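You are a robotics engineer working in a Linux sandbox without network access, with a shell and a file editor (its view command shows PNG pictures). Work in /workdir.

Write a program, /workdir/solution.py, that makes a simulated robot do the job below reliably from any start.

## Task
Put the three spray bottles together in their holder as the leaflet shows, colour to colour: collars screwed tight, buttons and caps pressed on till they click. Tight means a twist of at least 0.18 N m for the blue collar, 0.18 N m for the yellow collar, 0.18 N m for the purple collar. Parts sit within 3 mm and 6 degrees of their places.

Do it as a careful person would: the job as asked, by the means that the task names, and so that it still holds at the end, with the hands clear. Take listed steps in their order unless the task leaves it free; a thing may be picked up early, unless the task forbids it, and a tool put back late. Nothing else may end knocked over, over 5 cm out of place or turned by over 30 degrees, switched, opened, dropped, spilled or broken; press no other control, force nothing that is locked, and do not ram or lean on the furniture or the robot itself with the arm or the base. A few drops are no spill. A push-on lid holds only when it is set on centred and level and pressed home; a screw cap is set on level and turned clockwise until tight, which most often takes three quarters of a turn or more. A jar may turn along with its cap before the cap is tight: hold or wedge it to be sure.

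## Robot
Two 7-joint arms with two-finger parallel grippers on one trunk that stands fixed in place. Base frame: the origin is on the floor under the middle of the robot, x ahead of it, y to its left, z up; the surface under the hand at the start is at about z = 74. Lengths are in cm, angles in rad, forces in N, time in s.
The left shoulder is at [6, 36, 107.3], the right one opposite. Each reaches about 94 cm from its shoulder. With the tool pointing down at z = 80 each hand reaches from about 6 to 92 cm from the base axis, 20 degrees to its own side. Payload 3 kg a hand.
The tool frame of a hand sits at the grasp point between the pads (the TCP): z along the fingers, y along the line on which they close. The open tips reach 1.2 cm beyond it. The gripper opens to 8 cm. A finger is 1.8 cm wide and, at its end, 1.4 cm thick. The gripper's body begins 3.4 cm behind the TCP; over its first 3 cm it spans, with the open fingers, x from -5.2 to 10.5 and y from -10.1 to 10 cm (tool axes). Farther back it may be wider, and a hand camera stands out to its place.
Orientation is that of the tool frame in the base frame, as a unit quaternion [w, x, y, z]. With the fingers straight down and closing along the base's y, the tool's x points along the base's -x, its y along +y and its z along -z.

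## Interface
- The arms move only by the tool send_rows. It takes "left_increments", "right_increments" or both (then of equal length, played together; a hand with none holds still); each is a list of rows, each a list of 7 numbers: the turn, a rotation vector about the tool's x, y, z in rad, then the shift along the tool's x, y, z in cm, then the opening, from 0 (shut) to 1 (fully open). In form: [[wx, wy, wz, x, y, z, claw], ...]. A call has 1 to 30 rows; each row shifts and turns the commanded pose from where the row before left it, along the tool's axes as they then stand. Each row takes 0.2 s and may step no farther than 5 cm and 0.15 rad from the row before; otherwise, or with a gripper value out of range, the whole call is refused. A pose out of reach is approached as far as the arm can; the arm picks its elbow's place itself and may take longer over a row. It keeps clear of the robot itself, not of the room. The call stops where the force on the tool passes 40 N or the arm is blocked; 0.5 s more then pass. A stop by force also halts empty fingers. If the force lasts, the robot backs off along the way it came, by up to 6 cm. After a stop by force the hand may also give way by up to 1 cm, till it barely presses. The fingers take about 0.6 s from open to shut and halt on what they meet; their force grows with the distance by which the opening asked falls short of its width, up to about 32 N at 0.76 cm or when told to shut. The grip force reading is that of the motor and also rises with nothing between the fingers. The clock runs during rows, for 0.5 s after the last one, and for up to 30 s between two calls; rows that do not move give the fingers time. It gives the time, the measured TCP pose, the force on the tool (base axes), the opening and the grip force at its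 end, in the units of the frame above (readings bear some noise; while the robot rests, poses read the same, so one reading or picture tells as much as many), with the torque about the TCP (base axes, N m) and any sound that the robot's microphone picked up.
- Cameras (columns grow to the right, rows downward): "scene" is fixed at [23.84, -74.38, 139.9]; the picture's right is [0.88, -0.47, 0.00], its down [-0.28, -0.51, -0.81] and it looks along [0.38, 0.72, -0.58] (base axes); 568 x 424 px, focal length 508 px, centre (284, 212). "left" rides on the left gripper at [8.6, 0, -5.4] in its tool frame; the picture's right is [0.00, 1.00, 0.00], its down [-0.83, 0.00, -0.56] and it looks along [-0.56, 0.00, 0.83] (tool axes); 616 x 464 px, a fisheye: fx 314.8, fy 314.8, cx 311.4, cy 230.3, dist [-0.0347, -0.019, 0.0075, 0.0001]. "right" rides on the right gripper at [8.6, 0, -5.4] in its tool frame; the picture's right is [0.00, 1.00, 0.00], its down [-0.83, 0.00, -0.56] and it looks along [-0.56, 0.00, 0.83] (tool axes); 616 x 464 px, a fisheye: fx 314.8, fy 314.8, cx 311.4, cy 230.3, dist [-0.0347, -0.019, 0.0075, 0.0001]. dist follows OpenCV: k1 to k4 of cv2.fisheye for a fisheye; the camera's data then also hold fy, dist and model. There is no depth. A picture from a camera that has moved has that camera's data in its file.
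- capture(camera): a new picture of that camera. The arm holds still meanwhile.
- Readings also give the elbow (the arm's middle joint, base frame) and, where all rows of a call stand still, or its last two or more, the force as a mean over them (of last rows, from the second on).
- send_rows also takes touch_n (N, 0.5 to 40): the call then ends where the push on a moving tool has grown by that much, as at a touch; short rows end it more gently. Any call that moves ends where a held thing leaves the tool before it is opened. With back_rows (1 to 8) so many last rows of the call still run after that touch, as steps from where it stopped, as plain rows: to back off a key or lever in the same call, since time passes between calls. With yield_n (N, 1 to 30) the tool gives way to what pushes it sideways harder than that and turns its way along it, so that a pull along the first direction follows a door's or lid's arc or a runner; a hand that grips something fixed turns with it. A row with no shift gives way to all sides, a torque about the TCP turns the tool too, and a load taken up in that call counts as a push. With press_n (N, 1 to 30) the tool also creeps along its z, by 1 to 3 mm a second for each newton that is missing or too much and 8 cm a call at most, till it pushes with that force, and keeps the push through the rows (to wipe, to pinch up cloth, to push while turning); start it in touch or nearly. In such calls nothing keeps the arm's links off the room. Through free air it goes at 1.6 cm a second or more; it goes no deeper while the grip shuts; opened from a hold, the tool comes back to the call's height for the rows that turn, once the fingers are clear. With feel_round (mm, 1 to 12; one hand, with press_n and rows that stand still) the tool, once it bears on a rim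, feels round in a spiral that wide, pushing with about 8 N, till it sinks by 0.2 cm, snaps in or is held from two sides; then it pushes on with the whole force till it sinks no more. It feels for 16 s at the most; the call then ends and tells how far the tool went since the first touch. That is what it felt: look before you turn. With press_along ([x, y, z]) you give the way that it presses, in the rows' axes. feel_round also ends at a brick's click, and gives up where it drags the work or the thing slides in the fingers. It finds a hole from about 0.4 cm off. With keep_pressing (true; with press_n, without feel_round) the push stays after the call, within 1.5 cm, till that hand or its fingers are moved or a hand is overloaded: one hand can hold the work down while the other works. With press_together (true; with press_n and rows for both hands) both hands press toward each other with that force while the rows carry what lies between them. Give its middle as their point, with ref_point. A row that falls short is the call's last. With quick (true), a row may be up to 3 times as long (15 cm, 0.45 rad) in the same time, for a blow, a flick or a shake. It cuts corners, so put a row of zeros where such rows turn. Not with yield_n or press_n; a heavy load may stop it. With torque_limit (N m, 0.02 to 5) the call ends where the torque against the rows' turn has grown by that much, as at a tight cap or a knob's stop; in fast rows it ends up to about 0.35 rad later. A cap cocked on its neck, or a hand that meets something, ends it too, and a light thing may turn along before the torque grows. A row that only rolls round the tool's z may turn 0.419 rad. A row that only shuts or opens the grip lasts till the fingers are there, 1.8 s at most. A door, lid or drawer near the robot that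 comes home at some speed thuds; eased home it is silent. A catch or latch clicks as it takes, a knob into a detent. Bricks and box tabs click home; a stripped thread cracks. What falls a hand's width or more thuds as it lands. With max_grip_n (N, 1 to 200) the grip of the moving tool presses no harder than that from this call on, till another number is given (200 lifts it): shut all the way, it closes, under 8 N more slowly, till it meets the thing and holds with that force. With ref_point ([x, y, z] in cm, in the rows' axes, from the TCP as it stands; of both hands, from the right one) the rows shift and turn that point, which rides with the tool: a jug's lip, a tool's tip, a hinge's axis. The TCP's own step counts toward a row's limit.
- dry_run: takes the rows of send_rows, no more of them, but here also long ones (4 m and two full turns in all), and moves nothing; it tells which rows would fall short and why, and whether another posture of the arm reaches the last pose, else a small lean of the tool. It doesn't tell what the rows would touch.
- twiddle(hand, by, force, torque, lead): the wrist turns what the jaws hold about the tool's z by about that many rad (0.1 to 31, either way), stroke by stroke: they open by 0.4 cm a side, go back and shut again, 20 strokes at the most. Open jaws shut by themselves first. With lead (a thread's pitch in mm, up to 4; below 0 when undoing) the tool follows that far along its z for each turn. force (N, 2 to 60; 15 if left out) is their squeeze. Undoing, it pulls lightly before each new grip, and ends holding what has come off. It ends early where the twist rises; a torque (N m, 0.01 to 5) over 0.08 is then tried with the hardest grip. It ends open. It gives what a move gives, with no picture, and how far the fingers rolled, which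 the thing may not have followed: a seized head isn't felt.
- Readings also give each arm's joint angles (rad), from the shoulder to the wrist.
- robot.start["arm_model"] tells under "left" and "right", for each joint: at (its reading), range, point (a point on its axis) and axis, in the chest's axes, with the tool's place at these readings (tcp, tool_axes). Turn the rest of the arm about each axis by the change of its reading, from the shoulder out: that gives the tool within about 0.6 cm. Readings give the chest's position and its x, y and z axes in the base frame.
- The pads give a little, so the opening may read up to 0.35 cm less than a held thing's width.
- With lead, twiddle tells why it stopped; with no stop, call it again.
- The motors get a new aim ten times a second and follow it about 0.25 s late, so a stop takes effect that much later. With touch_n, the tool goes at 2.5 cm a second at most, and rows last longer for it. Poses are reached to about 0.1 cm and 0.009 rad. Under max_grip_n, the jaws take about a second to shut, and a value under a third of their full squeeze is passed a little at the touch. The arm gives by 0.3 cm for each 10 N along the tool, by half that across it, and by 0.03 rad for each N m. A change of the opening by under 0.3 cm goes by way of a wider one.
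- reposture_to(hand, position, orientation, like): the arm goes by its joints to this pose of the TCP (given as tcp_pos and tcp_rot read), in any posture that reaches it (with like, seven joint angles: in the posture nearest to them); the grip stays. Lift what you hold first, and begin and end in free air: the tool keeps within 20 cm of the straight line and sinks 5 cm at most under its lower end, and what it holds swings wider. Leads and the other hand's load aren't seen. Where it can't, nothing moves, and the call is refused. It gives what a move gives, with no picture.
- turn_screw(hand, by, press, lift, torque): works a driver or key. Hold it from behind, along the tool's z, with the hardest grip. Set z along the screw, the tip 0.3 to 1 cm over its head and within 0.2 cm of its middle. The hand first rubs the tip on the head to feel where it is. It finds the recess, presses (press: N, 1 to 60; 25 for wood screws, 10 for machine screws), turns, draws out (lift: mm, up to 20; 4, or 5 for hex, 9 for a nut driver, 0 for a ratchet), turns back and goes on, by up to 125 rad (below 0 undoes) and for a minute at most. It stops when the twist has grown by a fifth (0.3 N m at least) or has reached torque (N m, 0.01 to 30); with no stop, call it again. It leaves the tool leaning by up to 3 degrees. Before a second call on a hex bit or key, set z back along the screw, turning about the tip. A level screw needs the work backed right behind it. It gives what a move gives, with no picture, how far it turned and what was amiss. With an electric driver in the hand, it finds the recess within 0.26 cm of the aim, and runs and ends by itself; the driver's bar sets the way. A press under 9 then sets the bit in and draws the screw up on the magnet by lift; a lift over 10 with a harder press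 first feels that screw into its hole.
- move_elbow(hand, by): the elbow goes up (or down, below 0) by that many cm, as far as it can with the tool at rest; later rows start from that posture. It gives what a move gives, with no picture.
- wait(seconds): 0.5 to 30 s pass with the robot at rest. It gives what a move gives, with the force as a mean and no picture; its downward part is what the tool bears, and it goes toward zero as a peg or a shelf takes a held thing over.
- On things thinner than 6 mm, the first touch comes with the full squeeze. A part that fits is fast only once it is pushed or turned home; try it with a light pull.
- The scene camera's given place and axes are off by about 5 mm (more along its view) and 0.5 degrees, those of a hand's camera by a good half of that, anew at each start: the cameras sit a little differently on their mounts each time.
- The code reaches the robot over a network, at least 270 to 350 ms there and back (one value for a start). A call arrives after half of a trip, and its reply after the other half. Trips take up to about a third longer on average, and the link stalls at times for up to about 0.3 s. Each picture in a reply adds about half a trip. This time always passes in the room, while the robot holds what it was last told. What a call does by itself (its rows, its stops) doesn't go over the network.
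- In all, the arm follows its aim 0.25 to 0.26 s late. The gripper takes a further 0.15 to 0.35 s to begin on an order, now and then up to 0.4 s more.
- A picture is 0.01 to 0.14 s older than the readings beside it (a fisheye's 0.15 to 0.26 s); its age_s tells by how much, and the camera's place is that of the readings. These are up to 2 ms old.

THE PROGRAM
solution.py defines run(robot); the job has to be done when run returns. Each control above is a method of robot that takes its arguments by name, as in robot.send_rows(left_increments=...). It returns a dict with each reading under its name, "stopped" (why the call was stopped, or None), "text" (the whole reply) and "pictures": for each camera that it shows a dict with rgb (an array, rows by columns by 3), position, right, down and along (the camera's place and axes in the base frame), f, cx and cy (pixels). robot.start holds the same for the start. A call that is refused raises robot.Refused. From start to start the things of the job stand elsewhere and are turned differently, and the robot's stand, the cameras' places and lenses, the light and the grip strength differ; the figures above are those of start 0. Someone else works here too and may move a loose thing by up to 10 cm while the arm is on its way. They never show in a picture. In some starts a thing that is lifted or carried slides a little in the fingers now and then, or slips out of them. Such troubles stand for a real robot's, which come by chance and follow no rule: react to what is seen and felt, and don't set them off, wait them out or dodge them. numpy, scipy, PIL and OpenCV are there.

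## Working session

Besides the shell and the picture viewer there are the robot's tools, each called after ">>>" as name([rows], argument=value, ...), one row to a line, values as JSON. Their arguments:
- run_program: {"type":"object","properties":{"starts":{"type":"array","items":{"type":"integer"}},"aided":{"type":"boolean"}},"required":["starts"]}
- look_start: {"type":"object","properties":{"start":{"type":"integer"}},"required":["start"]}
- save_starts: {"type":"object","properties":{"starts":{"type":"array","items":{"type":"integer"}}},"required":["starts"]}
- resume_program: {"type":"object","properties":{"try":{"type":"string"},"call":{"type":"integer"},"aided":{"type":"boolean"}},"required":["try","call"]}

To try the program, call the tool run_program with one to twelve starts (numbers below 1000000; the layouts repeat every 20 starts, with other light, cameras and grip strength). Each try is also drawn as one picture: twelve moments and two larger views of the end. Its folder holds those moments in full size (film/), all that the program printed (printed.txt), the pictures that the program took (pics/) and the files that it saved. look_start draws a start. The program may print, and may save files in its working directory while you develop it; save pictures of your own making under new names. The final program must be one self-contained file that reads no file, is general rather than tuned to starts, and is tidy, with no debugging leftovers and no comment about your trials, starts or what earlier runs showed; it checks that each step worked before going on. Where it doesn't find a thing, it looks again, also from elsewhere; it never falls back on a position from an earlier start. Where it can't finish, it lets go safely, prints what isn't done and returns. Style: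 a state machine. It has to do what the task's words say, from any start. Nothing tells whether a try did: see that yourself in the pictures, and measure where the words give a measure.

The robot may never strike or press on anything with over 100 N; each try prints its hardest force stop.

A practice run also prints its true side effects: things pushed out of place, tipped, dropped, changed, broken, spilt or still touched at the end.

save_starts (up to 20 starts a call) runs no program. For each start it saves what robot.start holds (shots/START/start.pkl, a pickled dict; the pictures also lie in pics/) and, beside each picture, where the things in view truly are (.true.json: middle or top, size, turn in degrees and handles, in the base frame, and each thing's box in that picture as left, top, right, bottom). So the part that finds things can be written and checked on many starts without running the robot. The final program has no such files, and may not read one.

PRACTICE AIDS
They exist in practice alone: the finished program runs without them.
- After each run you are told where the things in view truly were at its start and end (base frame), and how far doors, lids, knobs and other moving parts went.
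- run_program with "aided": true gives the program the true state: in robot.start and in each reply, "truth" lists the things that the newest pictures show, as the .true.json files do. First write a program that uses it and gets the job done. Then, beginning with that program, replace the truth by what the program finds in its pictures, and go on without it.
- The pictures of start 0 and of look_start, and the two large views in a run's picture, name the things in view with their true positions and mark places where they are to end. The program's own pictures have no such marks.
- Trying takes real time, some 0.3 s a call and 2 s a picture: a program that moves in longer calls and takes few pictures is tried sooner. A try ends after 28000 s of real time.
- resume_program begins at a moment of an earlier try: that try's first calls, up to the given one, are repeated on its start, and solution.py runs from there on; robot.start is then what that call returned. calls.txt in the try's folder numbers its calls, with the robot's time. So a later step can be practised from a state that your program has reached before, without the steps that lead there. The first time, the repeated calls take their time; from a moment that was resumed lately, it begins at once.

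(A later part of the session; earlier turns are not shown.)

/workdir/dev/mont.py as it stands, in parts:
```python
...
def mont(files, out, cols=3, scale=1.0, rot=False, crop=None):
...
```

View /tmp/a.png

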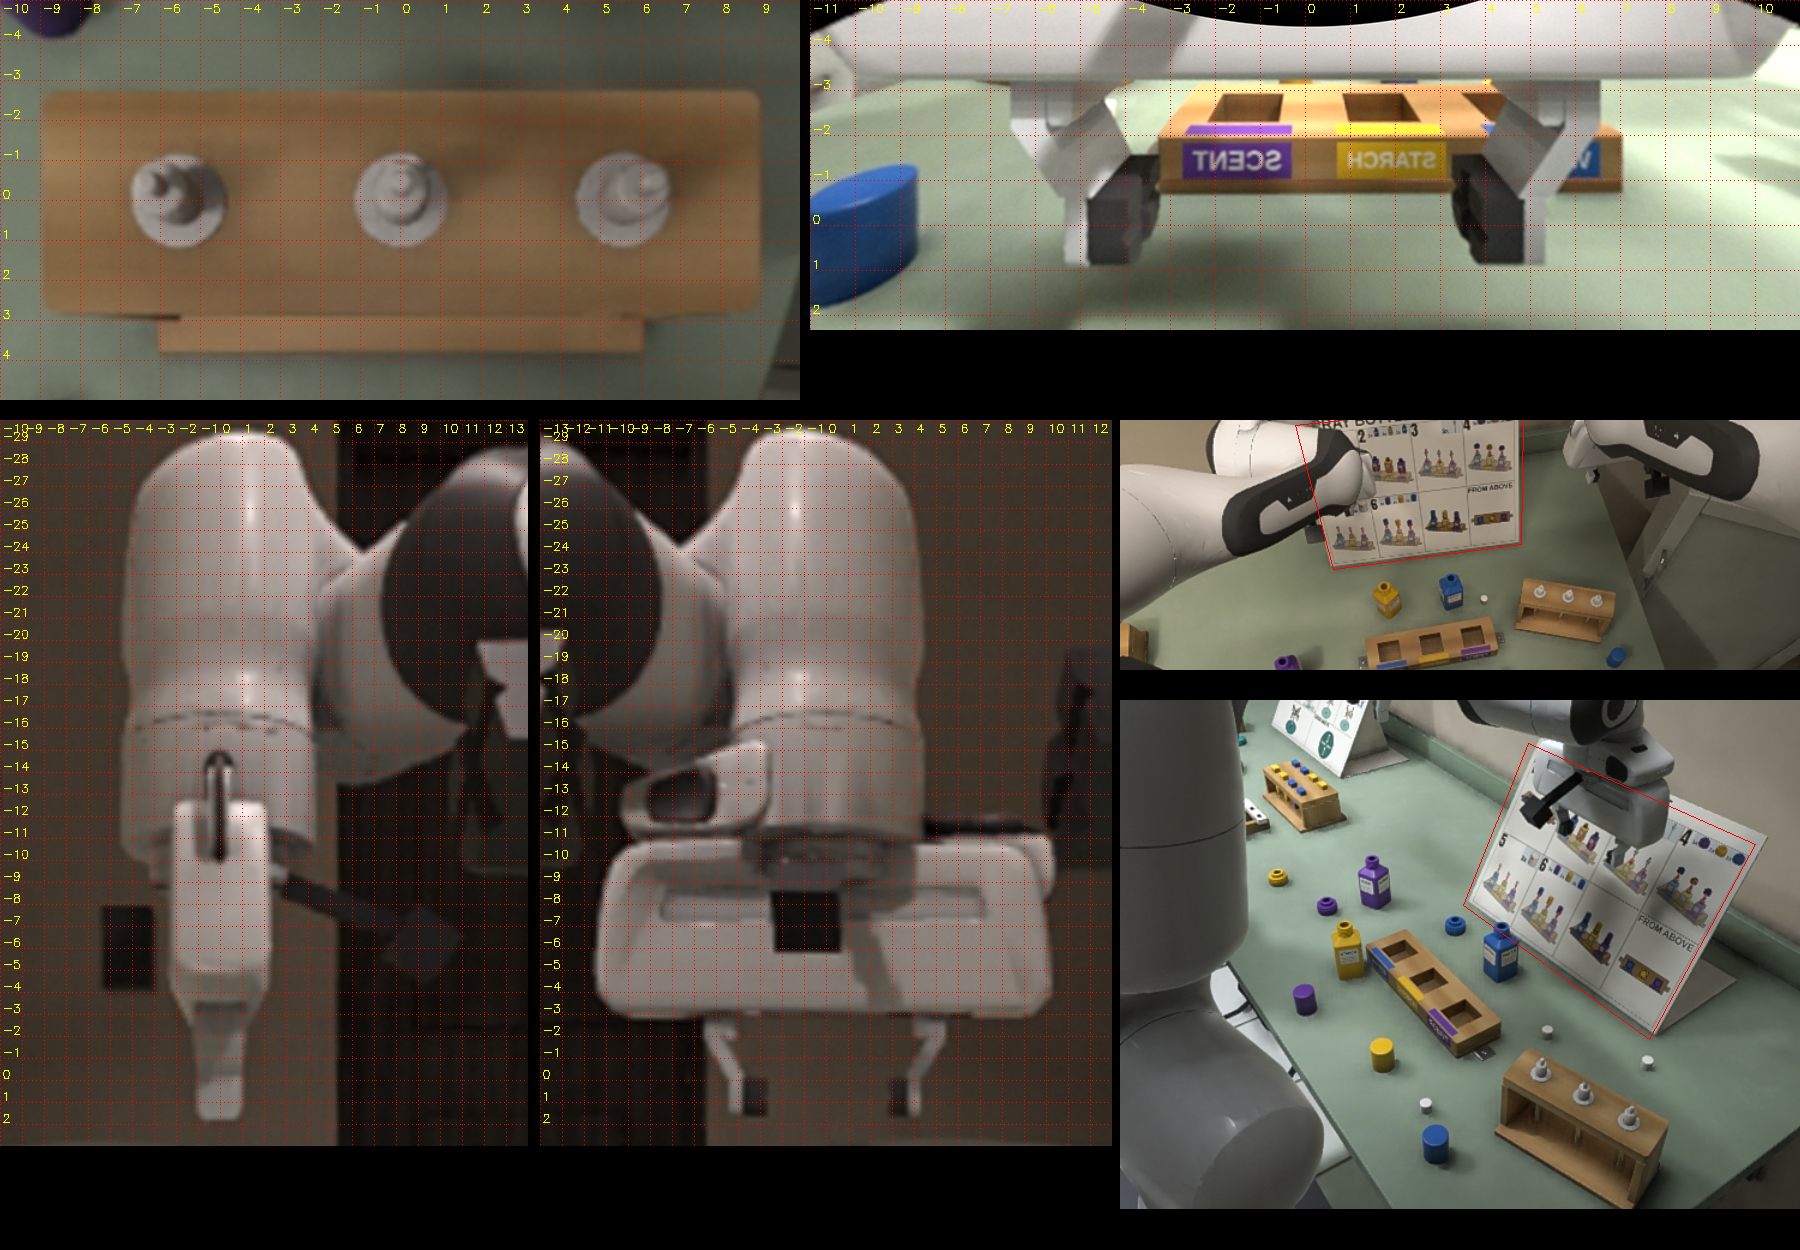

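```bash
cd /workdir; ls; ls dev runs; cat dev/base2.py; cat dev/vis0.py; cat dev/ba0.py
```

```text
dev
pics
runs
shots
solution.py
start0
dev:
ba0.py
base.py
base2.py
dims.py
mont.py
vis0.py

runs:
002_start0
003_start0
004_start0
005_start0
006_start0
007_start8
import math, pickle, json
import numpy as np, cv2
from scipy.spatial.transform import Rotation as Rot
np.set_printoptions(precision=3, suppress=True, linewidth=200)
def quat_R(q):
    return Rot.from_quat([q[1], q[2], q[3], q[0]]).as_matrix()
R_DOWN = np.diag([-1.0, 1.0, -1.0])
def down(yaw=0.0, pitch=0.0):
    return Rot.from_euler('z', yaw).as_matrix() @ R_DOWN @ Rot.from_euler('y', pitch).as_matrix()
LOG=[]
def savelog():
    pickle.dump(LOG,open('log.pkl','wb'))
class Arm:
    def __init__(s, robot, name):
        s.robot, s.name = robot, name; s.side=1 if name=='left' else -1
        s.take(robot.start); s.grip = min(1.0,s.w/8)
    def take(s, r):
        s.r = r
        s.p = np.array(r[s.name+'_tcp_pos'], float); s.R = quat_R(r[s.name+'_tcp_rot'])
        s.f = np.array(r[s.name+'_force']); s.m = np.array(r[s.name+'_moment']); s.w = r[s.name+'_grip_width']; s.q=np.array(r[s.name+'_joint angles'])
        az=math.atan2(s.p[1]-36*s.side,s.p[0]-6); g=az+s.side*s.q[6]
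        y=math.atan2(-s.R[0,1],s.R[1,1]); s.yaw=g+(y-g+np.pi)%(2*np.pi)-np.pi; s.pitch=math.atan2(s.R[2,0],-s.R[2,2])
    def rows(s, rows, **kw):
        r = s.robot.send_rows(**{s.name+'_increments': [[float(v) for v in r] for r in rows]}, **kw)
        s.take(r); return r
    def plan(s,p,yaw,pitch,step):
        p = s.p if p is None else np.array(p, float); yaw=s.yaw if yaw is None else yaw; pitch=s.pitch if pitch is None else pitch
        n = max(1, int(math.ceil(max(np.linalg.norm(p-s.p)/step, math.hypot(yaw-s.yaw,pitch-s.pitch)/0.13))))
        rows=[];Rc=s.R
        for i in range(1,n+1):
            Rn=down(s.yaw+(yaw-s.yaw)*i/n,s.pitch+(pitch-s.pitch)*i/n)
            rows.append(list(Rot.from_matrix(Rc.T@Rn).as_rotvec())+list(Rc.T@(p-s.p)/n)+[s.grip]); Rc=Rn
        return rows
    def move(s, p=None, yaw=None, pitch=None, grip=None, step=4.0, still=0, **kw):
        if grip is not None: s.grip = grip
        rows=s.plan(p,yaw,pitch,step)+[[0]*6+[s.grip]]*still
        for i in range(0, len(rows), 30):
            r = s.rows(rows[i:i+30], **kw)
            if r['stopped']: break
        return r
    def shift(s,d,n=1,still=0,**kw):
        return s.rows([[0,0,0]+list(s.R.T@np.array(d)/n)+[s.grip]]*n+[[0]*6+[s.grip]]*still,**kw)
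    def shot(s, tag, cam=None):
        cam = cam or s.name
        r = s.robot.capture(camera=cam); pic = r['pictures'][cam]
        LOG.append(dict(tag=tag, cam=cam, pic=pic, p=s.p.copy(), R=s.R.copy(), r={k:v for k,v in s.r.items() if k!='pictures'}, truth=r.get('truth')))
        return pic
def extra(A):
    return [l[:160] for l in A.r['text'].split('\n') if not l.startswith(('time_s','left_','right_','chest','left joints','right joints'))]
def say(A,tag):
    print(tag,f"t={A.r['time_s']} p={A.p} y={A.yaw:.3f} pt={A.pitch:.3f} f={A.f} m={A.m} w={A.w}",extra(A))
def find(r,name):
    return [(t['centre'],t['yaw'],t['tilt'],t['foot_top_z']) for t in r['truth'] if t['name']==name]
import pickle, numpy as np, cv2
from scipy.spatial.transform import Rotation as Rot
np.set_printoptions(precision=3, suppress=True, linewidth=200)
class View:
    def __init__(s,pic,corr=np.zeros(6)):
        s.pic=pic; s.rgb=pic['rgb']; s.f=pic['f']; s.c=np.array([pic['cx'],pic['cy']]); s.k=pic.get('dist')
        s.C0=np.array(pic['position'],float); A=np.array([pic['right'],pic['down'],pic['along']],float).T
        u,_,vt=np.linalg.svd(A); s.A0=u@vt; s.set(corr)
    def set(s,corr):
        s.C=s.C0+s.A0@corr[:3]; s.A=s.A0@Rot.from_rotvec(corr[3:6]).as_matrix()
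    def proj(s,P):
        q=(P-s.C)@s.A
        if s.k is None: return s.c+s.f*q[...,:2]/q[...,2:]
        r=np.hypot(q[...,0],q[...,1])+1e-12; t=np.arctan2(r,q[...,2]); t2=t*t; k=s.k
        d=t*(1+t2*(k[0]+t2*(k[1]+t2*(k[2]+t2*k[3]))))
        return s.c+(s.f*d/r)[...,None]*q[...,:2]
    def plane(s,o,ex,ey,nx,ny):
        j,i=np.meshgrid(np.arange(nx),np.arange(ny))
        uv=s.proj(np.array(o)+j[...,None]*np.array(ex)+i[...,None]*np.array(ey)).astype(np.float32)
        return cv2.remap(s.rgb,uv[...,0],uv[...,1],cv2.INTER_CUBIC)
def grid(im,ppc,x0,y0,sx=1,sy=1):
    im=im.copy()
    for k in range(-40,40):
        j=int(round((k-x0)*sx*ppc)); i=int(round((k-y0)*sy*ppc))
        if 0<=j<im.shape[1]: im[::4,j]=(255,0,0); cv2.putText(im,str(k),(j+2,12),0,0.4,(255,255,0))
        if 0<=i<im.shape[0]: im[i,::4]=(255,0,0); cv2.putText(im,str(k),(2,i-2),0,0.4,(255,255,0))
    return im
import sys; sys.path.insert(0,'dev')
from vis0 import *
from scipy.optimize import least_squares
from PIL import Image
def edges(v,P,T,reach):
    if not hasattr(v,'img'): v.img=cv2.GaussianBlur(v.rgb.astype(np.float32),(0,0),0.6)
    uv=v.proj(P); t=v.proj(P+0.01*T)-uv; t/=np.linalg.norm(t,axis=1)[:,None]+1e-12
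    n=np.c_[-t[:,1],t[:,0]]
    s=np.arange(-reach-1,reach+1.01,0.5)
    prof=0
    for a in (-1,0,1):
        g=(uv[:,None]+s[None,:,None]*n[:,None]+a*t[:,None]).astype(np.float32)
        prof=prof+cv2.remap(v.img,g[...,0],g[...,1],cv2.INTER_CUBIC,borderMode=cv2.BORDER_REPLICATE)/3
    d=np.linalg.norm(prof[:,2:]-prof[:,:-2],axis=2); s=s[1:-1]
    peak=(d[:,1:-1]>=d[:,:-2])&(d[:,1:-1]>=d[:,2:])
    sc=np.where(peak,d[:,1:-1]*np.exp(-0.5*(s[1:-1]/reach)**2),0)
    i=sc.argmax(1)+1; k=np.arange(len(P))
    a,b,c=d[k,i-1],d[k,i],d[k,i+1]
    off=s[i]+0.25*(a-c)/np.minimum(a-2*b+c,-1e-6)
    ok=(sc.max(1)>3)&(uv[:,0]>8)&(uv[:,0]<608)&(uv[:,1]>8)&(uv[:,1]<456)&(np.linalg.norm(uv-v.c,axis=1)<300)
    return uv+off[:,None]*n,n,ok,b
def seg(a,b,n):
    a=np.array(a,float);b=np.array(b,float); s=np.linspace(0.1,0.9,n)[:,None]
    return a+s*(b-a), np.tile((b-a)/np.linalg.norm(b-a),(n,1))
def holder(h,d):
    sp,pw,sw,s0,s1=d
    S=[]
    for k in (-1,0,1):
        y=k*sp; w=pw/2
        c=[(-w,y-w,0),(w,y-w,0),(w,y+w,0),(-w,y+w,0)]
        S+=[seg(c[i],c[(i+1)%4],8) for i in range(4)]
        S+=[seg((-s0,y-sw/2,0),(-s0,y+sw/2,0),10),seg((-s0,y-sw/2,0),(-s1,y-sw/2,0),3),seg((-s0,y+sw/2,0),(-s1,y+sw/2,0),3)]
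    P=np.vstack([s[0] for s in S]);T=np.vstack([s[1] for s in S])
    R=Rot.from_rotvec([0,0,h[3]]).as_matrix()
    return P@R.T+h[:3],T@R.T
if __name__=='__main__':
  L=pickle.load(open('runs/003_start0/log.pkl','rb'))[:12]
  for mode in ('cam','tcp','tcppos','cam+f','free'):
    V=[View(l['pic']) for l in L]
    if mode.startswith('tcp'):
        M=np.mean([l['R'].T@v.A0 for l,v in zip(L,V)],0)
        for l,v in zip(L,V):
            if mode=='tcp': v.A0=l['R']@M
            v.C0=l['p']+v.A0@M.T@np.array([8.6,0,-5.38])
    x=np.r_[58.55,-7.0,77,0, 8.2,4.2,5.75,2.4,3.4, np.zeros(6),0, np.zeros(36 if mode=='free' else 0)]
    def setv(x):
        for i,v in enumerate(V):
            v.f=314.8*(1+x[15]); v.set(x[9:15])
            if mode=='free': v.C=v.C+x[16+3*i:19+3*i]
    for reach in (6,4,3,2,2):
        setv(x); P,T=holder(x[:4],x[4:9]); E=[edges(v,P,T,reach) for v in V]
        def res(x,split=False):
            setv(x); P,T=holder(x[:4],x[4:9])
            r=[((v.proj(P)-e[0])*e[1]).sum(1)[e[2]] for v,e in zip(V,E)]
            if split: return r
            return np.concatenate(r+[[x[15]*(10 if 'f' in mode else 1e5)],x[16:]*3])
        x=least_squares(res,x,loss='cauchy',f_scale=0.4).x
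    print(mode,x[:16]); print('  ',np.array([1.48*np.median(abs(r)) for r in res(x,True)]))
    if mode=='free': print(x[16:].reshape(-1,3).T)
```

```bash
cd /workdir; cat dev/dims.py; cat dev/mont.py; cat solution.py | tail -80; cat shots/0/pics/*scene*.true.json | head -120
```

```text
import sys; sys.path.insert(0,'dev')
from ba0 import *
import json
def lathe(cam,circles,limbs,solids,n=36):
    P=[];T=[]
    a=np.arctan2(cam[1],cam[0])+np.arange(n)*2*np.pi/n
    e=np.c_[np.cos(a),np.sin(a),0*a]; t=np.c_[-np.sin(a),np.cos(a),0*a]
    for r,z in circles: P.append(r*e+[0,0,z]);T.append(t)
    for r,z0,z1 in limbs:
        for sg in(-1,1):
            b=a[0]+sg*np.arccos(min(1,r/np.hypot(*cam[:2])))
            p,tt=seg((r*np.cos(b),r*np.sin(b),z0),(r*np.cos(b),r*np.sin(b),z1),6);P.append(p);T.append(tt)
    P=np.vstack(P);T=np.vstack(T)
    d=cam-P;d/=np.linalg.norm(d,axis=1)[:,None]
    Q=P[:,None]+d[:,None]*np.geomspace(0.05,8,50)[None,:,None]
    r=np.hypot(Q[...,0],Q[...,1]);z=Q[...,2];vis=np.ones(len(P),bool)
    for ri,ro,z0,z1 in solids: vis&=~((r>ri+0.01)&(r<ro-0.01)&(z>z0+0.01)&(z<z1-0.01)).any(1)
    return P,T,vis
def fit(V,model,x,name,crop=60,bright=1.5):
    for reach in (4,3,2,2):
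        E=[]
        for v in V:
            P,T,vis=model(v,x); e=edges(v,P,T,reach); E.append((e[0],e[1],e[2]&vis,e[3]))
        x0=x.copy()
        def res(x):
            return np.concatenate([((v.proj(model(v,x)[0])-e[0])*e[1]).sum(1)[e[2]] for v,e in zip(V,E)]+[(x-x0)*1])
        x=least_squares(res,x,loss='cauchy',f_scale=0.4).x
    print(name,x,1.48*np.median(abs(res(x))))
    out=[]
    for v,e in zip(V,E):
        P,T,vis=model(v,x); uv=v.proj(P); c=uv.mean(0).astype(int); s=360/(2*crop)
        M=np.array([[s,0,-(c[0]-crop)*s],[0,s,-(c[1]-crop)*s]])
        im=cv2.warpAffine(np.clip(v.rgb*bright,0,255).astype(np.uint8),M,(360,360),flags=cv2.INTER_CUBIC)
        for p in uv[vis]: cv2.circle(im,tuple((M@np.r_[p,1]*16).astype(int).tolist()),20,(255,0,0),-1,cv2.LINE_AA,4)
        out.append(im[::-1,::-1])
    while len(out)<5: out.append(out[0]*0)
    return np.hstack(out[:5])
L=pickle.load(open('runs/003_start0/log.pkl','rb'))
corr=np.array([0.089,0.126,-0.875,-0.002,0.003,0])
VV=lambda tag:[View(l['pic'],corr) for l in L if l['tag']==tag]
def collar(v,x):
    o=np.r_[x[:2],74]; rs,hs,rr,hr,rh,rb=x[2:]
    P,T,vis=lathe(v.C-o,[(rs,hs),(rr,hr),(rh,hr),(rb,0)],[(rr,hs,hr),(rb,0,1.3)],[(rh,rs,0,hs),(rh,rr,0,hr)]); return P+o,T,vis
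def cap(v,x):
    o=np.r_[x[:2],74]; r,h,rt=x[2:]
    P,T,vis=lathe(v.C-o,[(rt,h),(r,0)],[(r,0,h)],[(-1,r,0,h-0.1)]); return P+o,T,vis
def pump(v,x):
    rf,hf,rb,hb,rs,hs=x[6:]; o3=[]
    for k in range(3):
        o=np.r_[x[2*k:2*k+2],83.7]
        P,T,vis=lathe(v.C-o,[(rf,hf),(rb,hb),(rs,hs)],[(rb,hf,hb),(rs,hb,hs)],[(-1,rf,0,hf),(-1,rb,0,hb),(-1,rs,0,hs)],24); o3.append((P+o,T,vis))
    return [np.concatenate([o[i] for o in o3]) for i in range(3)]
def bottle(v,x):
    v.set(x[10:16]); o=np.r_[x[:2],74]; R=Rot.from_rotvec([0,0,x[2]]).as_matrix(); cam=R.T@(v.C-o)
    rn,hn,rh,lw,l0,l1,rc=x[3:10]; w=2.1
    P,T,vis=lathe(cam,[(rn,hn),(rh,hn)],[],[(rh,rn,7,hn)]); P=[P];T=[T];vis=[vis]
    for k in range(4):
        Q=Rot.from_rotvec([0,0,k*np.pi/2]).as_matrix(); c=Q.T@cam
        for a,b in (((w,-lw,l0),(w,lw,l0)),((w,-lw,l1),(w,lw,l1)),((w,-lw,l0),(w,-lw,l1)),((w,lw,l0),(w,lw,l1)),((w,-lw,0),(w,lw,0))):
            p,t=seg(a,b,6);P.append(p@Q.T);T.append(t@Q.T);vis.append(np.full(6,c[0]>w+3))
        cc=np.array([w-rc,w-rc]); d=c[:2]-cc
        for sg in (-1,1):
            b=(np.arctan2(d[1],d[0])+sg*np.arccos(min(1,rc/np.hypot(*d))))%(2*np.pi); q=cc+rc*np.array([np.cos(b),np.sin(b)])
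            p,t=seg(np.r_[q,0],np.r_[q,6.5],8);P.append(p@Q.T);T.append(t@Q.T);vis.append(np.full(8,b<np.pi/2))
    return np.vstack(P)@R.T+o,np.vstack(T)@R.T,np.concatenate(vis)
o=[fit(VV('collar'),collar,np.array([43.1,3.7,1.7,1.6,1.1,2.28,0.7,1.75]),'collar'),
np.hstack([fit(VV('cap'),cap,np.array([50.4,-30.2,1.53,3.66,1.5]),'cap')[:,:1080],fit(VV('button'),cap,np.array([43.8,-11.8,.75,1.5,.75]),'button',30)[:,:720]]),
fit(VV('stand'),pump,np.array([71.9,-32.8,73.6,-38.1,75.2,-43.3,1.15,0.12,0.65,1.75,0.25,2.6]),'pump',40,1.2),
fit([View(l['pic']) for l in L if l['tag']=='bottle'],bottle,np.r_[58.6,29.8,np.radians(132),1.15,9.2,0.7,1.5,2.9,5.9,0.6,np.zeros(6)],'bottle',80,1.1)]
Image.fromarray(np.vstack(o)).save('/tmp/a.png')
import sys
from PIL import Image, ImageDraw
def mont(files, out, cols=3, scale=1.0, rot=False, crop=None):
    ims=[Image.open(f).convert('RGB') for f in files]
    if crop: ims=[i.crop(crop) for i in ims]
    if rot: ims=[i.rotate(180) for i in ims]
    ims=[i.resize((int(i.width*scale),int(i.height*scale)),Image.LANCZOS) for i in ims]
    w=max(i.width for i in ims);h=max(i.height for i in ims)
    W=Image.new('RGB',(w*cols,h*((len(ims)+cols-1)//cols)))
    for k,i in enumerate(ims):
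        ImageDraw.Draw(i).text((3,3),files[k].split('/')[-1][:-4],fill=(255,255,0))
        W.paste(i,((k%cols)*w,(k//cols)*h))
    W.save(out)
import math, pickle, json
import numpy as np, cv2
from scipy.spatial.transform import Rotation as Rot
np.set_printoptions(precision=3, suppress=True, linewidth=200)
def quat_R(q):
    return Rot.from_quat([q[1], q[2], q[3], q[0]]).as_matrix()
R_DOWN = np.diag([-1.0, 1.0, -1.0])
def down(yaw=0.0, pitch=0.0):
    return Rot.from_euler('z', yaw).as_matrix() @ R_DOWN @ Rot.from_euler('y', pitch).as_matrix()
LOG=[]
def savelog():
    pickle.dump(LOG,open('log.pkl','wb'))
class Arm:
    def __init__(s, robot, name):
        s.robot, s.name = robot, name; s.side=1 if name=='left' else -1
        s.take(robot.start); s.grip = min(1.0,s.w/8)
    def take(s, r):
        s.r = r
        s.p = np.array(r[s.name+'_tcp_pos'], float); s.R = quat_R(r[s.name+'_tcp_rot'])
        s.f = np.array(r[s.name+'_force']); s.m = np.array(r[s.name+'_moment']); s.w = r[s.name+'_grip_width']; s.q=np.array(r[s.name+'_joint angles'])
        az=math.atan2(s.p[1]-36*s.side,s.p[0]-6); g=az+s.side*s.q[6]
        y=math.atan2(-s.R[0,1],s.R[1,1]); s.yaw=g+(y-g+np.pi)%(2*np.pi)-np.pi; s.pitch=math.atan2(s.R[2,0],-s.R[2,2])
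    def rows(s, rows, **kw):
        r = s.robot.send_rows(**{s.name+'_increments': [[float(v) for v in r] for r in rows]}, **kw)
        s.take(r); return r
    def plan(s,p,yaw,pitch,step):
        p = s.p if p is None else np.array(p, float); yaw=s.yaw if yaw is None else yaw; pitch=s.pitch if pitch is None else pitch
        n = max(1, int(math.ceil(max(np.linalg.norm(p-s.p)/step, math.hypot(yaw-s.yaw,pitch-s.pitch)/0.13))))
        rows=[];Rc=s.R
        for i in range(1,n+1):
            Rn=down(s.yaw+(yaw-s.yaw)*i/n,s.pitch+(pitch-s.pitch)*i/n)
            rows.append(list(Rot.from_matrix(Rc.T@Rn).as_rotvec())+list(Rc.T@(p-s.p)/n)+[s.grip]); Rc=Rn
        return rows
    def move(s, p=None, yaw=None, pitch=None, grip=None, step=4.0, still=0, **kw):
        if grip is not None: s.grip = grip
        rows=s.plan(p,yaw,pitch,step)+[[0]*6+[s.grip]]*still
        for i in range(0, len(rows), 30):
            r = s.rows(rows[i:i+30], **kw)
            if r['stopped']: break
        return r
    def shift(s,d,n=1,still=0,**kw):
        return s.rows([[0,0,0]+list(s.R.T@np.array(d)/n)+[s.grip]]*n+[[0]*6+[s.grip]]*still,**kw)
    def shot(s, tag, cam=None):
        cam = cam or s.name
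        r = s.robot.capture(camera=cam); pic = r['pictures'][cam]
        LOG.append(dict(tag=tag, cam=cam, pic=pic, p=s.p.copy(), R=s.R.copy(), r={k:v for k,v in s.r.items() if k!='pictures'}, truth=r.get('truth')))
        return pic
def extra(A):
    return [l[:160] for l in A.r['text'].split('\n') if not l.startswith(('time_s','left_','right_','chest','left joints','right joints'))]
def say(A,tag):
    print(tag,f"t={A.r['time_s']} p={A.p} y={A.yaw:.3f} pt={A.pitch:.3f} f={A.f} m={A.m} w={A.w}",extra(A))
def find(r,name):
    return [(t['centre'],t['yaw'],t['tilt'],t['foot_top_z']) for t in r['truth'] if t['name']==name]
def run(robot):
    R = Arm(robot,'right'); L = Arm(robot,'left')
    L.move([42,48,105],0,0); say(L,'park'); print(L.q)
    R.move([50,-30,96],0,0)
    for name,d,n,kw in (('tiny',0.02,1,{}),('0.5x1',0.5,1,{}),('0.5x5',0.5,5,{}),('1x1 touch',1,1,dict(touch_n=5)),('1x4 touch',1,4,dict(touch_n=5)),('4x1',4,1,{}),('4x10',4,10,{})):
        E=[];t0=R.r['time_s']
        for i in range(10):
            p0=R.p; dd=np.array([0,0,d*(-1)**(i+1)]); R.shift(dd,n,**kw); E.append(R.p-p0-dd)
        print(name,np.sqrt((np.array(E)**2).mean(0)),(R.r['time_s']-t0)/10)
    E=[]
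    for i in range(5):
        p0=R.p; R.shift([0,0,0],3,press_n=5); E.append(R.p-p0); R.move([50,-30,96],0,0)
    print('press',np.array(E))
    for i in range(8):
        R.shift(np.array([50,-30,96])-R.p); print('servo',R.p-[50,-30,96])
    for xy in ((25,-52.6),(29.7,-39.4),(27.6,-25.4)):
        for yaw in (0,1.57,-1.2,2.6):
            R.move([40,xy[1],95],yaw,0)
            R.move([xy[0],xy[1],92],yaw,0); print(xy,yaw,R.p,R.q,R.r['right_elbow'],round(R.pitch,3),round(R.yaw,2),extra(R))
            R.move([xy[0],xy[1],82],yaw,0); print('      ',R.p,R.q,R.r['right_elbow'],extra(R))
            R.move([xy[0],xy[1],92],yaw,0)
    R.move([50,-30,100],0,0); print(R.q)
{"time_s": 0.0, "things": [{"name": "blue bottle", "centre": [52.2, 20.0, 78.6], "size": [4.2, 4.2, 9.2], "yaw": 66.0, "tilt": 0, "foot_top_z": [74.0, 83.2], "box": [188, 161, 210, 203]}, {"name": "spray pump", "centre": [71.9, -32.8, 80.9], "size": [2.3, 2.3, 10.8], "yaw": -73.0, "tilt": 0, "foot_top_z": [75.5, 86.3], "box": [418, 267, 434, 316]}, {"name": "yellow bottle", "centre": [58.6, 29.8, 78.6], "size": [4.2, 4.2, 9.2], "yaw": 132.0, "tilt": 0, "foot_top_z": [74.0, 83.2], "box": [198, 137, 221, 176]}, {"name": "spray pump", "centre": [73.6, -38.1, 80.9], "size": [2.3, 2.3, 10.8], "yaw": -73.0, "tilt": 0, "foot_top_z": [75.5, 86.3], "box": [447, 285, 466, 334]}, {"name": "purple bottle", "centre": [43.8, 25.2, 78.6], "size": [4.2, 4.2, 9.2], "yaw": 65.0, "tilt": 0, "foot_top_z": [74.0, 83.2], "box": [144, 160, 168, 201]}, {"name": "spray pump", "centre": [75.2, -43.3, 80.9], "size": [2.3, 2.3, 10.8], "yaw": -73.0, "tilt": 0, "foot_top_z": [75.5, 86.3], "box": [478, 303, 500, 353]}, {"name": "blue collar", "centre": [70.6, -2.6, 75.1], "size": [3.5, 3.5, 2.3], "yaw": 99.0, "tilt": 0, "foot_top_z": [74.0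, 76.3], "box": [311, 216, 328, 233]}, {"name": "spray button", "centre": [64.0, -32.3, 74.7], "size": [1.5, 1.5, 1.5], "yaw": 20.0, "tilt": 0, "foot_top_z": [74.0, 75.5], "box": [373, 327, 383, 340]}, {"name": "blue cap", "centre": [50.4, -30.2, 75.8], "size": [3.1, 3.1, 3.7], "yaw": -54.0, "tilt": 0, "foot_top_z": [74.0, 77.7], "box": [291, 336, 311, 367]}, {"name": "yellow collar", "centre": [64.8, 4.1, 75.1], "size": [3.5, 3.5, 2.3], "yaw": -8.0, "tilt": 0, "foot_top_z": [74.0, 76.3], "box": [273, 208, 289, 223]}, {"name": "spray button", "centre": [63.1, -27.4, 74.7], "size": [1.5, 1.5, 1.5], "yaw": -64.0, "tilt": 0, "foot_top_z": [74.0, 75.5], "box": [352, 309, 362, 322]}, {"name": "yellow cap", "centre": [67.8, -12.7, 75.8], "size": [3.1, 3.1, 3.7], "yaw": 120.0, "tilt": 0, "foot_top_z": [74.0, 77.7], "box": [326, 241, 343, 265]}, {"name": "purple collar", "centre": [43.1, 3.7, 75.1], "size": [3.5, 3.5, 2.3], "yaw": 144.0, "tilt": 0, "foot_top_z": [74.0, 76.3], "box": [177, 238, 195, 256]}, {"name": "spray button", "centre": [43.8, -11.8, 74.7], "size": [1.5, 1.5, 1.5], "yaw": 168.0, "tilt": 0, "foot_top_z": [74.0, 75.5], "box": [213, 290, 222, 302]}, {"name": "purple cap", "centre": [78.6, -22.8, 75.8], "size": [3.1, 3.1, 3.7], "yaw": -3.0, "tilt": 0, "foot_top_z": [74.0, 77.7], "box": [402, 254, 422, 274]}, {"name": "pump stand", "centre": [73.6, -38.1, 78.8], "size": [18.0, 8.0, 9.7], "yaw": -73.0, "tilt": 0, "foot_top_z": [74.0, 83.7], "box": [388, 262, 522, 386]}]}
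```

View /workdir/start0/pics/000_scene.png

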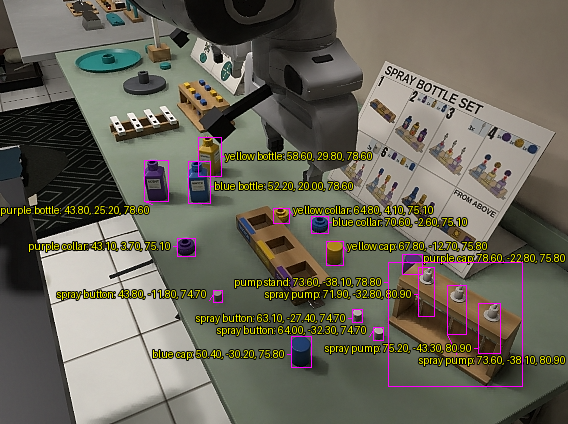

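```bash
cd /workdir; python3 -c "
import sys; sys.path.insert(0,'dev')
from mont import *
import glob
f=[glob.glob(f'shots/{i}/pics/*scene.png')[0] for i in range(20)]
mont(f[:12],'/tmp/a.png',4,0.9)
"; ls runs/003_start0/pics | head -60; cat runs/004_start0/printed.txt | cut -c1-260 | head -70
```

```text
000_left.json
000_left.png
000_right.json
000_right.png
000_scene.json
000_scene.png
010_right.json
010_right.png
016_right.json
016_right.png
022_right.json
022_right.png
028_right.json
028_right.png
034_right.json
034_right.png
040_right.json
040_right.png
046_right.json
046_right.png
052_right.json
052_right.png
058_right.json
058_right.png
064_right.json
064_right.png
070_right.json
070_right.png
076_right.json
076_right.png
082_right.json
082_right.png
089_right.json
089_right.png
095_right.json
095_right.png
101_right.json
101_right.png
107_right.json
107_right.png
113_right.json
113_right.png
119_right.json
119_right.png
125_right.json
125_right.png
131_right.json
131_right.png
136_right.json
136_right.png
142_right.json
142_right.png
148_right.json
148_right.png
154_right.json
154_right.png
159_right.json
159_right.png
166_left.json
166_left.png
   servo [ 0.04  0.02 -0.15] [ 0.     0.002 -0.   ]
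   servo [ 0.01 -0.09 -0.03] [ 0.     0.002 -0.   ]
   servo [-0.01  0.03 -0.06] [-0.002  0.    -0.001]
grip t=12.8 p=[52.18 20.03 80.14] dp=[0.05 0.02 0.08] dR=[-0.002  0.002 -0.001] f=[-0.9 -0.4  1.2] m=[-0.01  0.01  0.02] w=4.14 g=31.5 stop=None []
lift t=14.7 p=[51.91 20.13 92.08] dp=[-0.29  0.13  0.08] dR=[-0.001  0.004 -0.001] f=[-0.1  0.6 -0.9] m=[0.01 0.05 0.01] w=4.14 g=31.6 stop=None []
   servo [ 0.05  -0.075 -0.04 ] [0. 0. 0.]
   servo [-0.08   0.005  0.06 ] [0. 0. 0.]
in t=24.0 p=[58.71  1.47 80.93] dp=[0. 0. 0.] dR=[0. 0. 0.] f=[-0.3 -1.2  0.3] m=[ 0.01 -0.04 -0.03] w=4.14 g=31.0 stop=stopped in row 8 (left hand): the force on the tool changed by as much as was asked; the commanded pose now lies on the row's line, as far a
in t=25.4 p=[58.72  1.49 80.94] dp=[0.01 0.02 0.01] dR=[0. 0. 0.] f=[ 0.3 -0.6  0.5] m=[-0.01 -0.01  0.  ] w=4.14 g=31.5 stop=None []
open t=27.4 p=[58.72  1.49 80.93] dp=[0.01 0.02 0.  ] dR=[0. 0. 0.] f=[-0.4 -0.6 -0.8] m=[ 0.01 -0.01  0.03] w=6.34 g=0.0 stop=None []
[{'name': 'blue bottle', 'centre': [58.7, 1.5, 79.4], 'size': [4.2, 4.2, 9.2], 'yaw': 90.0, 'tilt': 0, 'foot_top_z': [74.8, 84.0]}]
   servo [0.   0.03 0.03] [-0.002  0.002  0.003]
   servo [0.   0.03 0.04] [-0.002  0.002  0.003]
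   servo [ 0.01  0.   -0.01] [ 0.002 -0.002 -0.003]
grip t=43.1 p=[ 71.92 -32.8   85.31] dp=[-0.08  0.17  0.01] dR=[ 0. -0.  0.] f=[-0.4 -0.5  0.8] m=[-0.01  0.01 -0.02] w=1.22 g=32.1 stop=None []
lift t=45.6 p=[ 71.89 -32.58  96.96] dp=[-0.01  0.22 -0.04] dR=[ 0. -0.  0.] f=[-0.9 -1.1 -1.3] m=[0.03 0.   0.01] w=1.22 g=31.8 stop=None []
   servo [-0.05   0.025  0.04 ] [0.    0.002 0.   ]
   servo [ 0.05  -0.025  0.04 ] [0.    0.002 0.   ]
   servo [0.04  0.045 0.01 ] [0.    0.002 0.   ]
   servo [ 0.03   0.015 -0.09 ] [0.    0.002 0.   ]
in t=60.1 p=[58.84  1.53 85.6 ] dp=[0. 0. 0.] dR=[0. 0. 0.] f=[ 0.   0.5 -0.5] m=[-0.04 -0.03  0.01] w=1.22 g=31.0 stop=stopped in row 7 (right hand): the force on the tool changed by as much as was asked; the commanded pose now lies on the row's line, as far 
in t=61.4 p=[58.85  1.53 85.6 ] dp=[0.01 0.   0.  ] dR=[0. 0. 0.] f=[-0.3 -0.5  0.3] m=[-0.02  0.    0.01] w=1.22 g=32.1 stop=None []
open t=63.7 p=[58.84  1.53 85.6 ] dp=[0. 0. 0.] dR=[-0.004 -0.008  0.   ] f=[ 0.  -0.5 -0.5] m=[-0.04 -0.02 -0.02] w=4.0 g=0.2 stop=None []
[{'name': 'spray pump', 'centre': [58.8, 1.5, 81.2], 'size': [2.3, 2.3, 10.8], 'yaw': -89.0, 'tilt': 0, 'foot_top_z': [75.8, 86.6]}, {'name': 'spray pump', 'centre': [73.6, -38.1, 80.9], 'size': [2.3, 2.3, 10.8], 'yaw': -73.0, 'tilt': 0, 'foot_top_z': [75.5, 8
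   servo [ 0.14  0.07 -0.11] [0.004 0.004 0.002]
   servo [0.08 0.   0.03] [-0.003 -0.006  0.002]
   servo [-0.01  0.01 -0.03] [-0.004  0.001 -0.005]
grip t=81.0 p=[70.71 -2.66 75.49] dp=[-0.47 -0.12  0.06] dR=[-0.001 -0.001 -0.001] f=[-1.4  0.4  0.5] m=[0.01 0.03 0.  ] w=3.39 g=32.0 stop=None []
lift t=83.4 p=[70.38 -2.14 92.08] dp=[-0.22  0.46  0.08] dR=[-0.001 -0.001 -0.001] f=[-0.5  0.   0.2] m=[0.   0.02 0.  ] w=3.39 g=32.5 stop=None []
   servo [-0.05   0.015 -0.07 ] [-0.002  0.     0.002]
   servo [-0.04   0.035  0.05 ] [-0.002  0.     0.002]
in t=94.2 p=[58.85  1.41 84.86] dp=[0. 0. 0.] dR=[0. 0. 0.] f=[0.  0.3 0.1] m=[ 0.05 -0.05  0.01] w=3.39 g=31.9 stop=stopped in row 9 (left hand): the force on the tool changed by as much as was asked; the commanded pose now lies on the row's line, as far alon
in t=95.5 p=[58.85  1.41 84.86] dp=[0. 0. 0.] dR=[0. 0. 0.] f=[-0.2  0.3  0.6] m=[ 0.01 -0.05  0.01] w=3.39 g=31.9 stop=None []
twiddle t=116.4 p=[58.73  1.51 84.59] dp=[-0.12  0.1  -0.27] dR=[0.    0.006 3.12 ] f=[ 0.4 -0.7  0.1] m=[ 0.03  0.01 -0.02] w=5.19 g=0.0 stop=None ['fingers rolled: 6.301', 'strokes: 3']
[{'name': 'blue collar', 'centre': [58.8, 1.5, 84.2], 'size': [3.5, 3.5, 2.3], 'yaw': -170.0, 'tilt': 0, 'foot_top_z': [83.1, 85.4]}]
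twiddle t=146.8 p=[58.74  1.52 84.38] dp=[-0.11  0.11 -0.48] dR=[ 0.006 -0.003  3.106] f=[0.7 0.5 0.3] m=[ 0.    0.   -0.01] w=5.15 g=0.1 stop=None ['fingers rolled: 6.301', 'strokes: 3']
[{'name': 'blue collar', 'centre': [58.8, 1.5, 83.9], 'size': [3.5, 3.5, 2.3], 'yaw': -169.0, 'tilt': 0, 'foot_top_z': [82.8, 85.1]}]
twiddle t=161.2 p=[58.72  1.52 84.37] dp=[-0.13  0.11 -0.49] dR=[ 0.001 -0.003  2.755] f=[-0.2  0.   0. ] m=[ 0.02 -0.01 -0.02] w=5.16 g=0.1 stop=the twist at the wrist rose to the torque asked for ['fingers rolled: 0.209', 'strokes: 2', 'stopped: the twist at
[{'name': 'blue collar', 'centre': [58.8, 1.5, 83.9], 'size': [3.5, 3.5, 2.3], 'yaw': 176.0, 'tilt': 0, 'foot_top_z': [82.8, 85.1]}]
```

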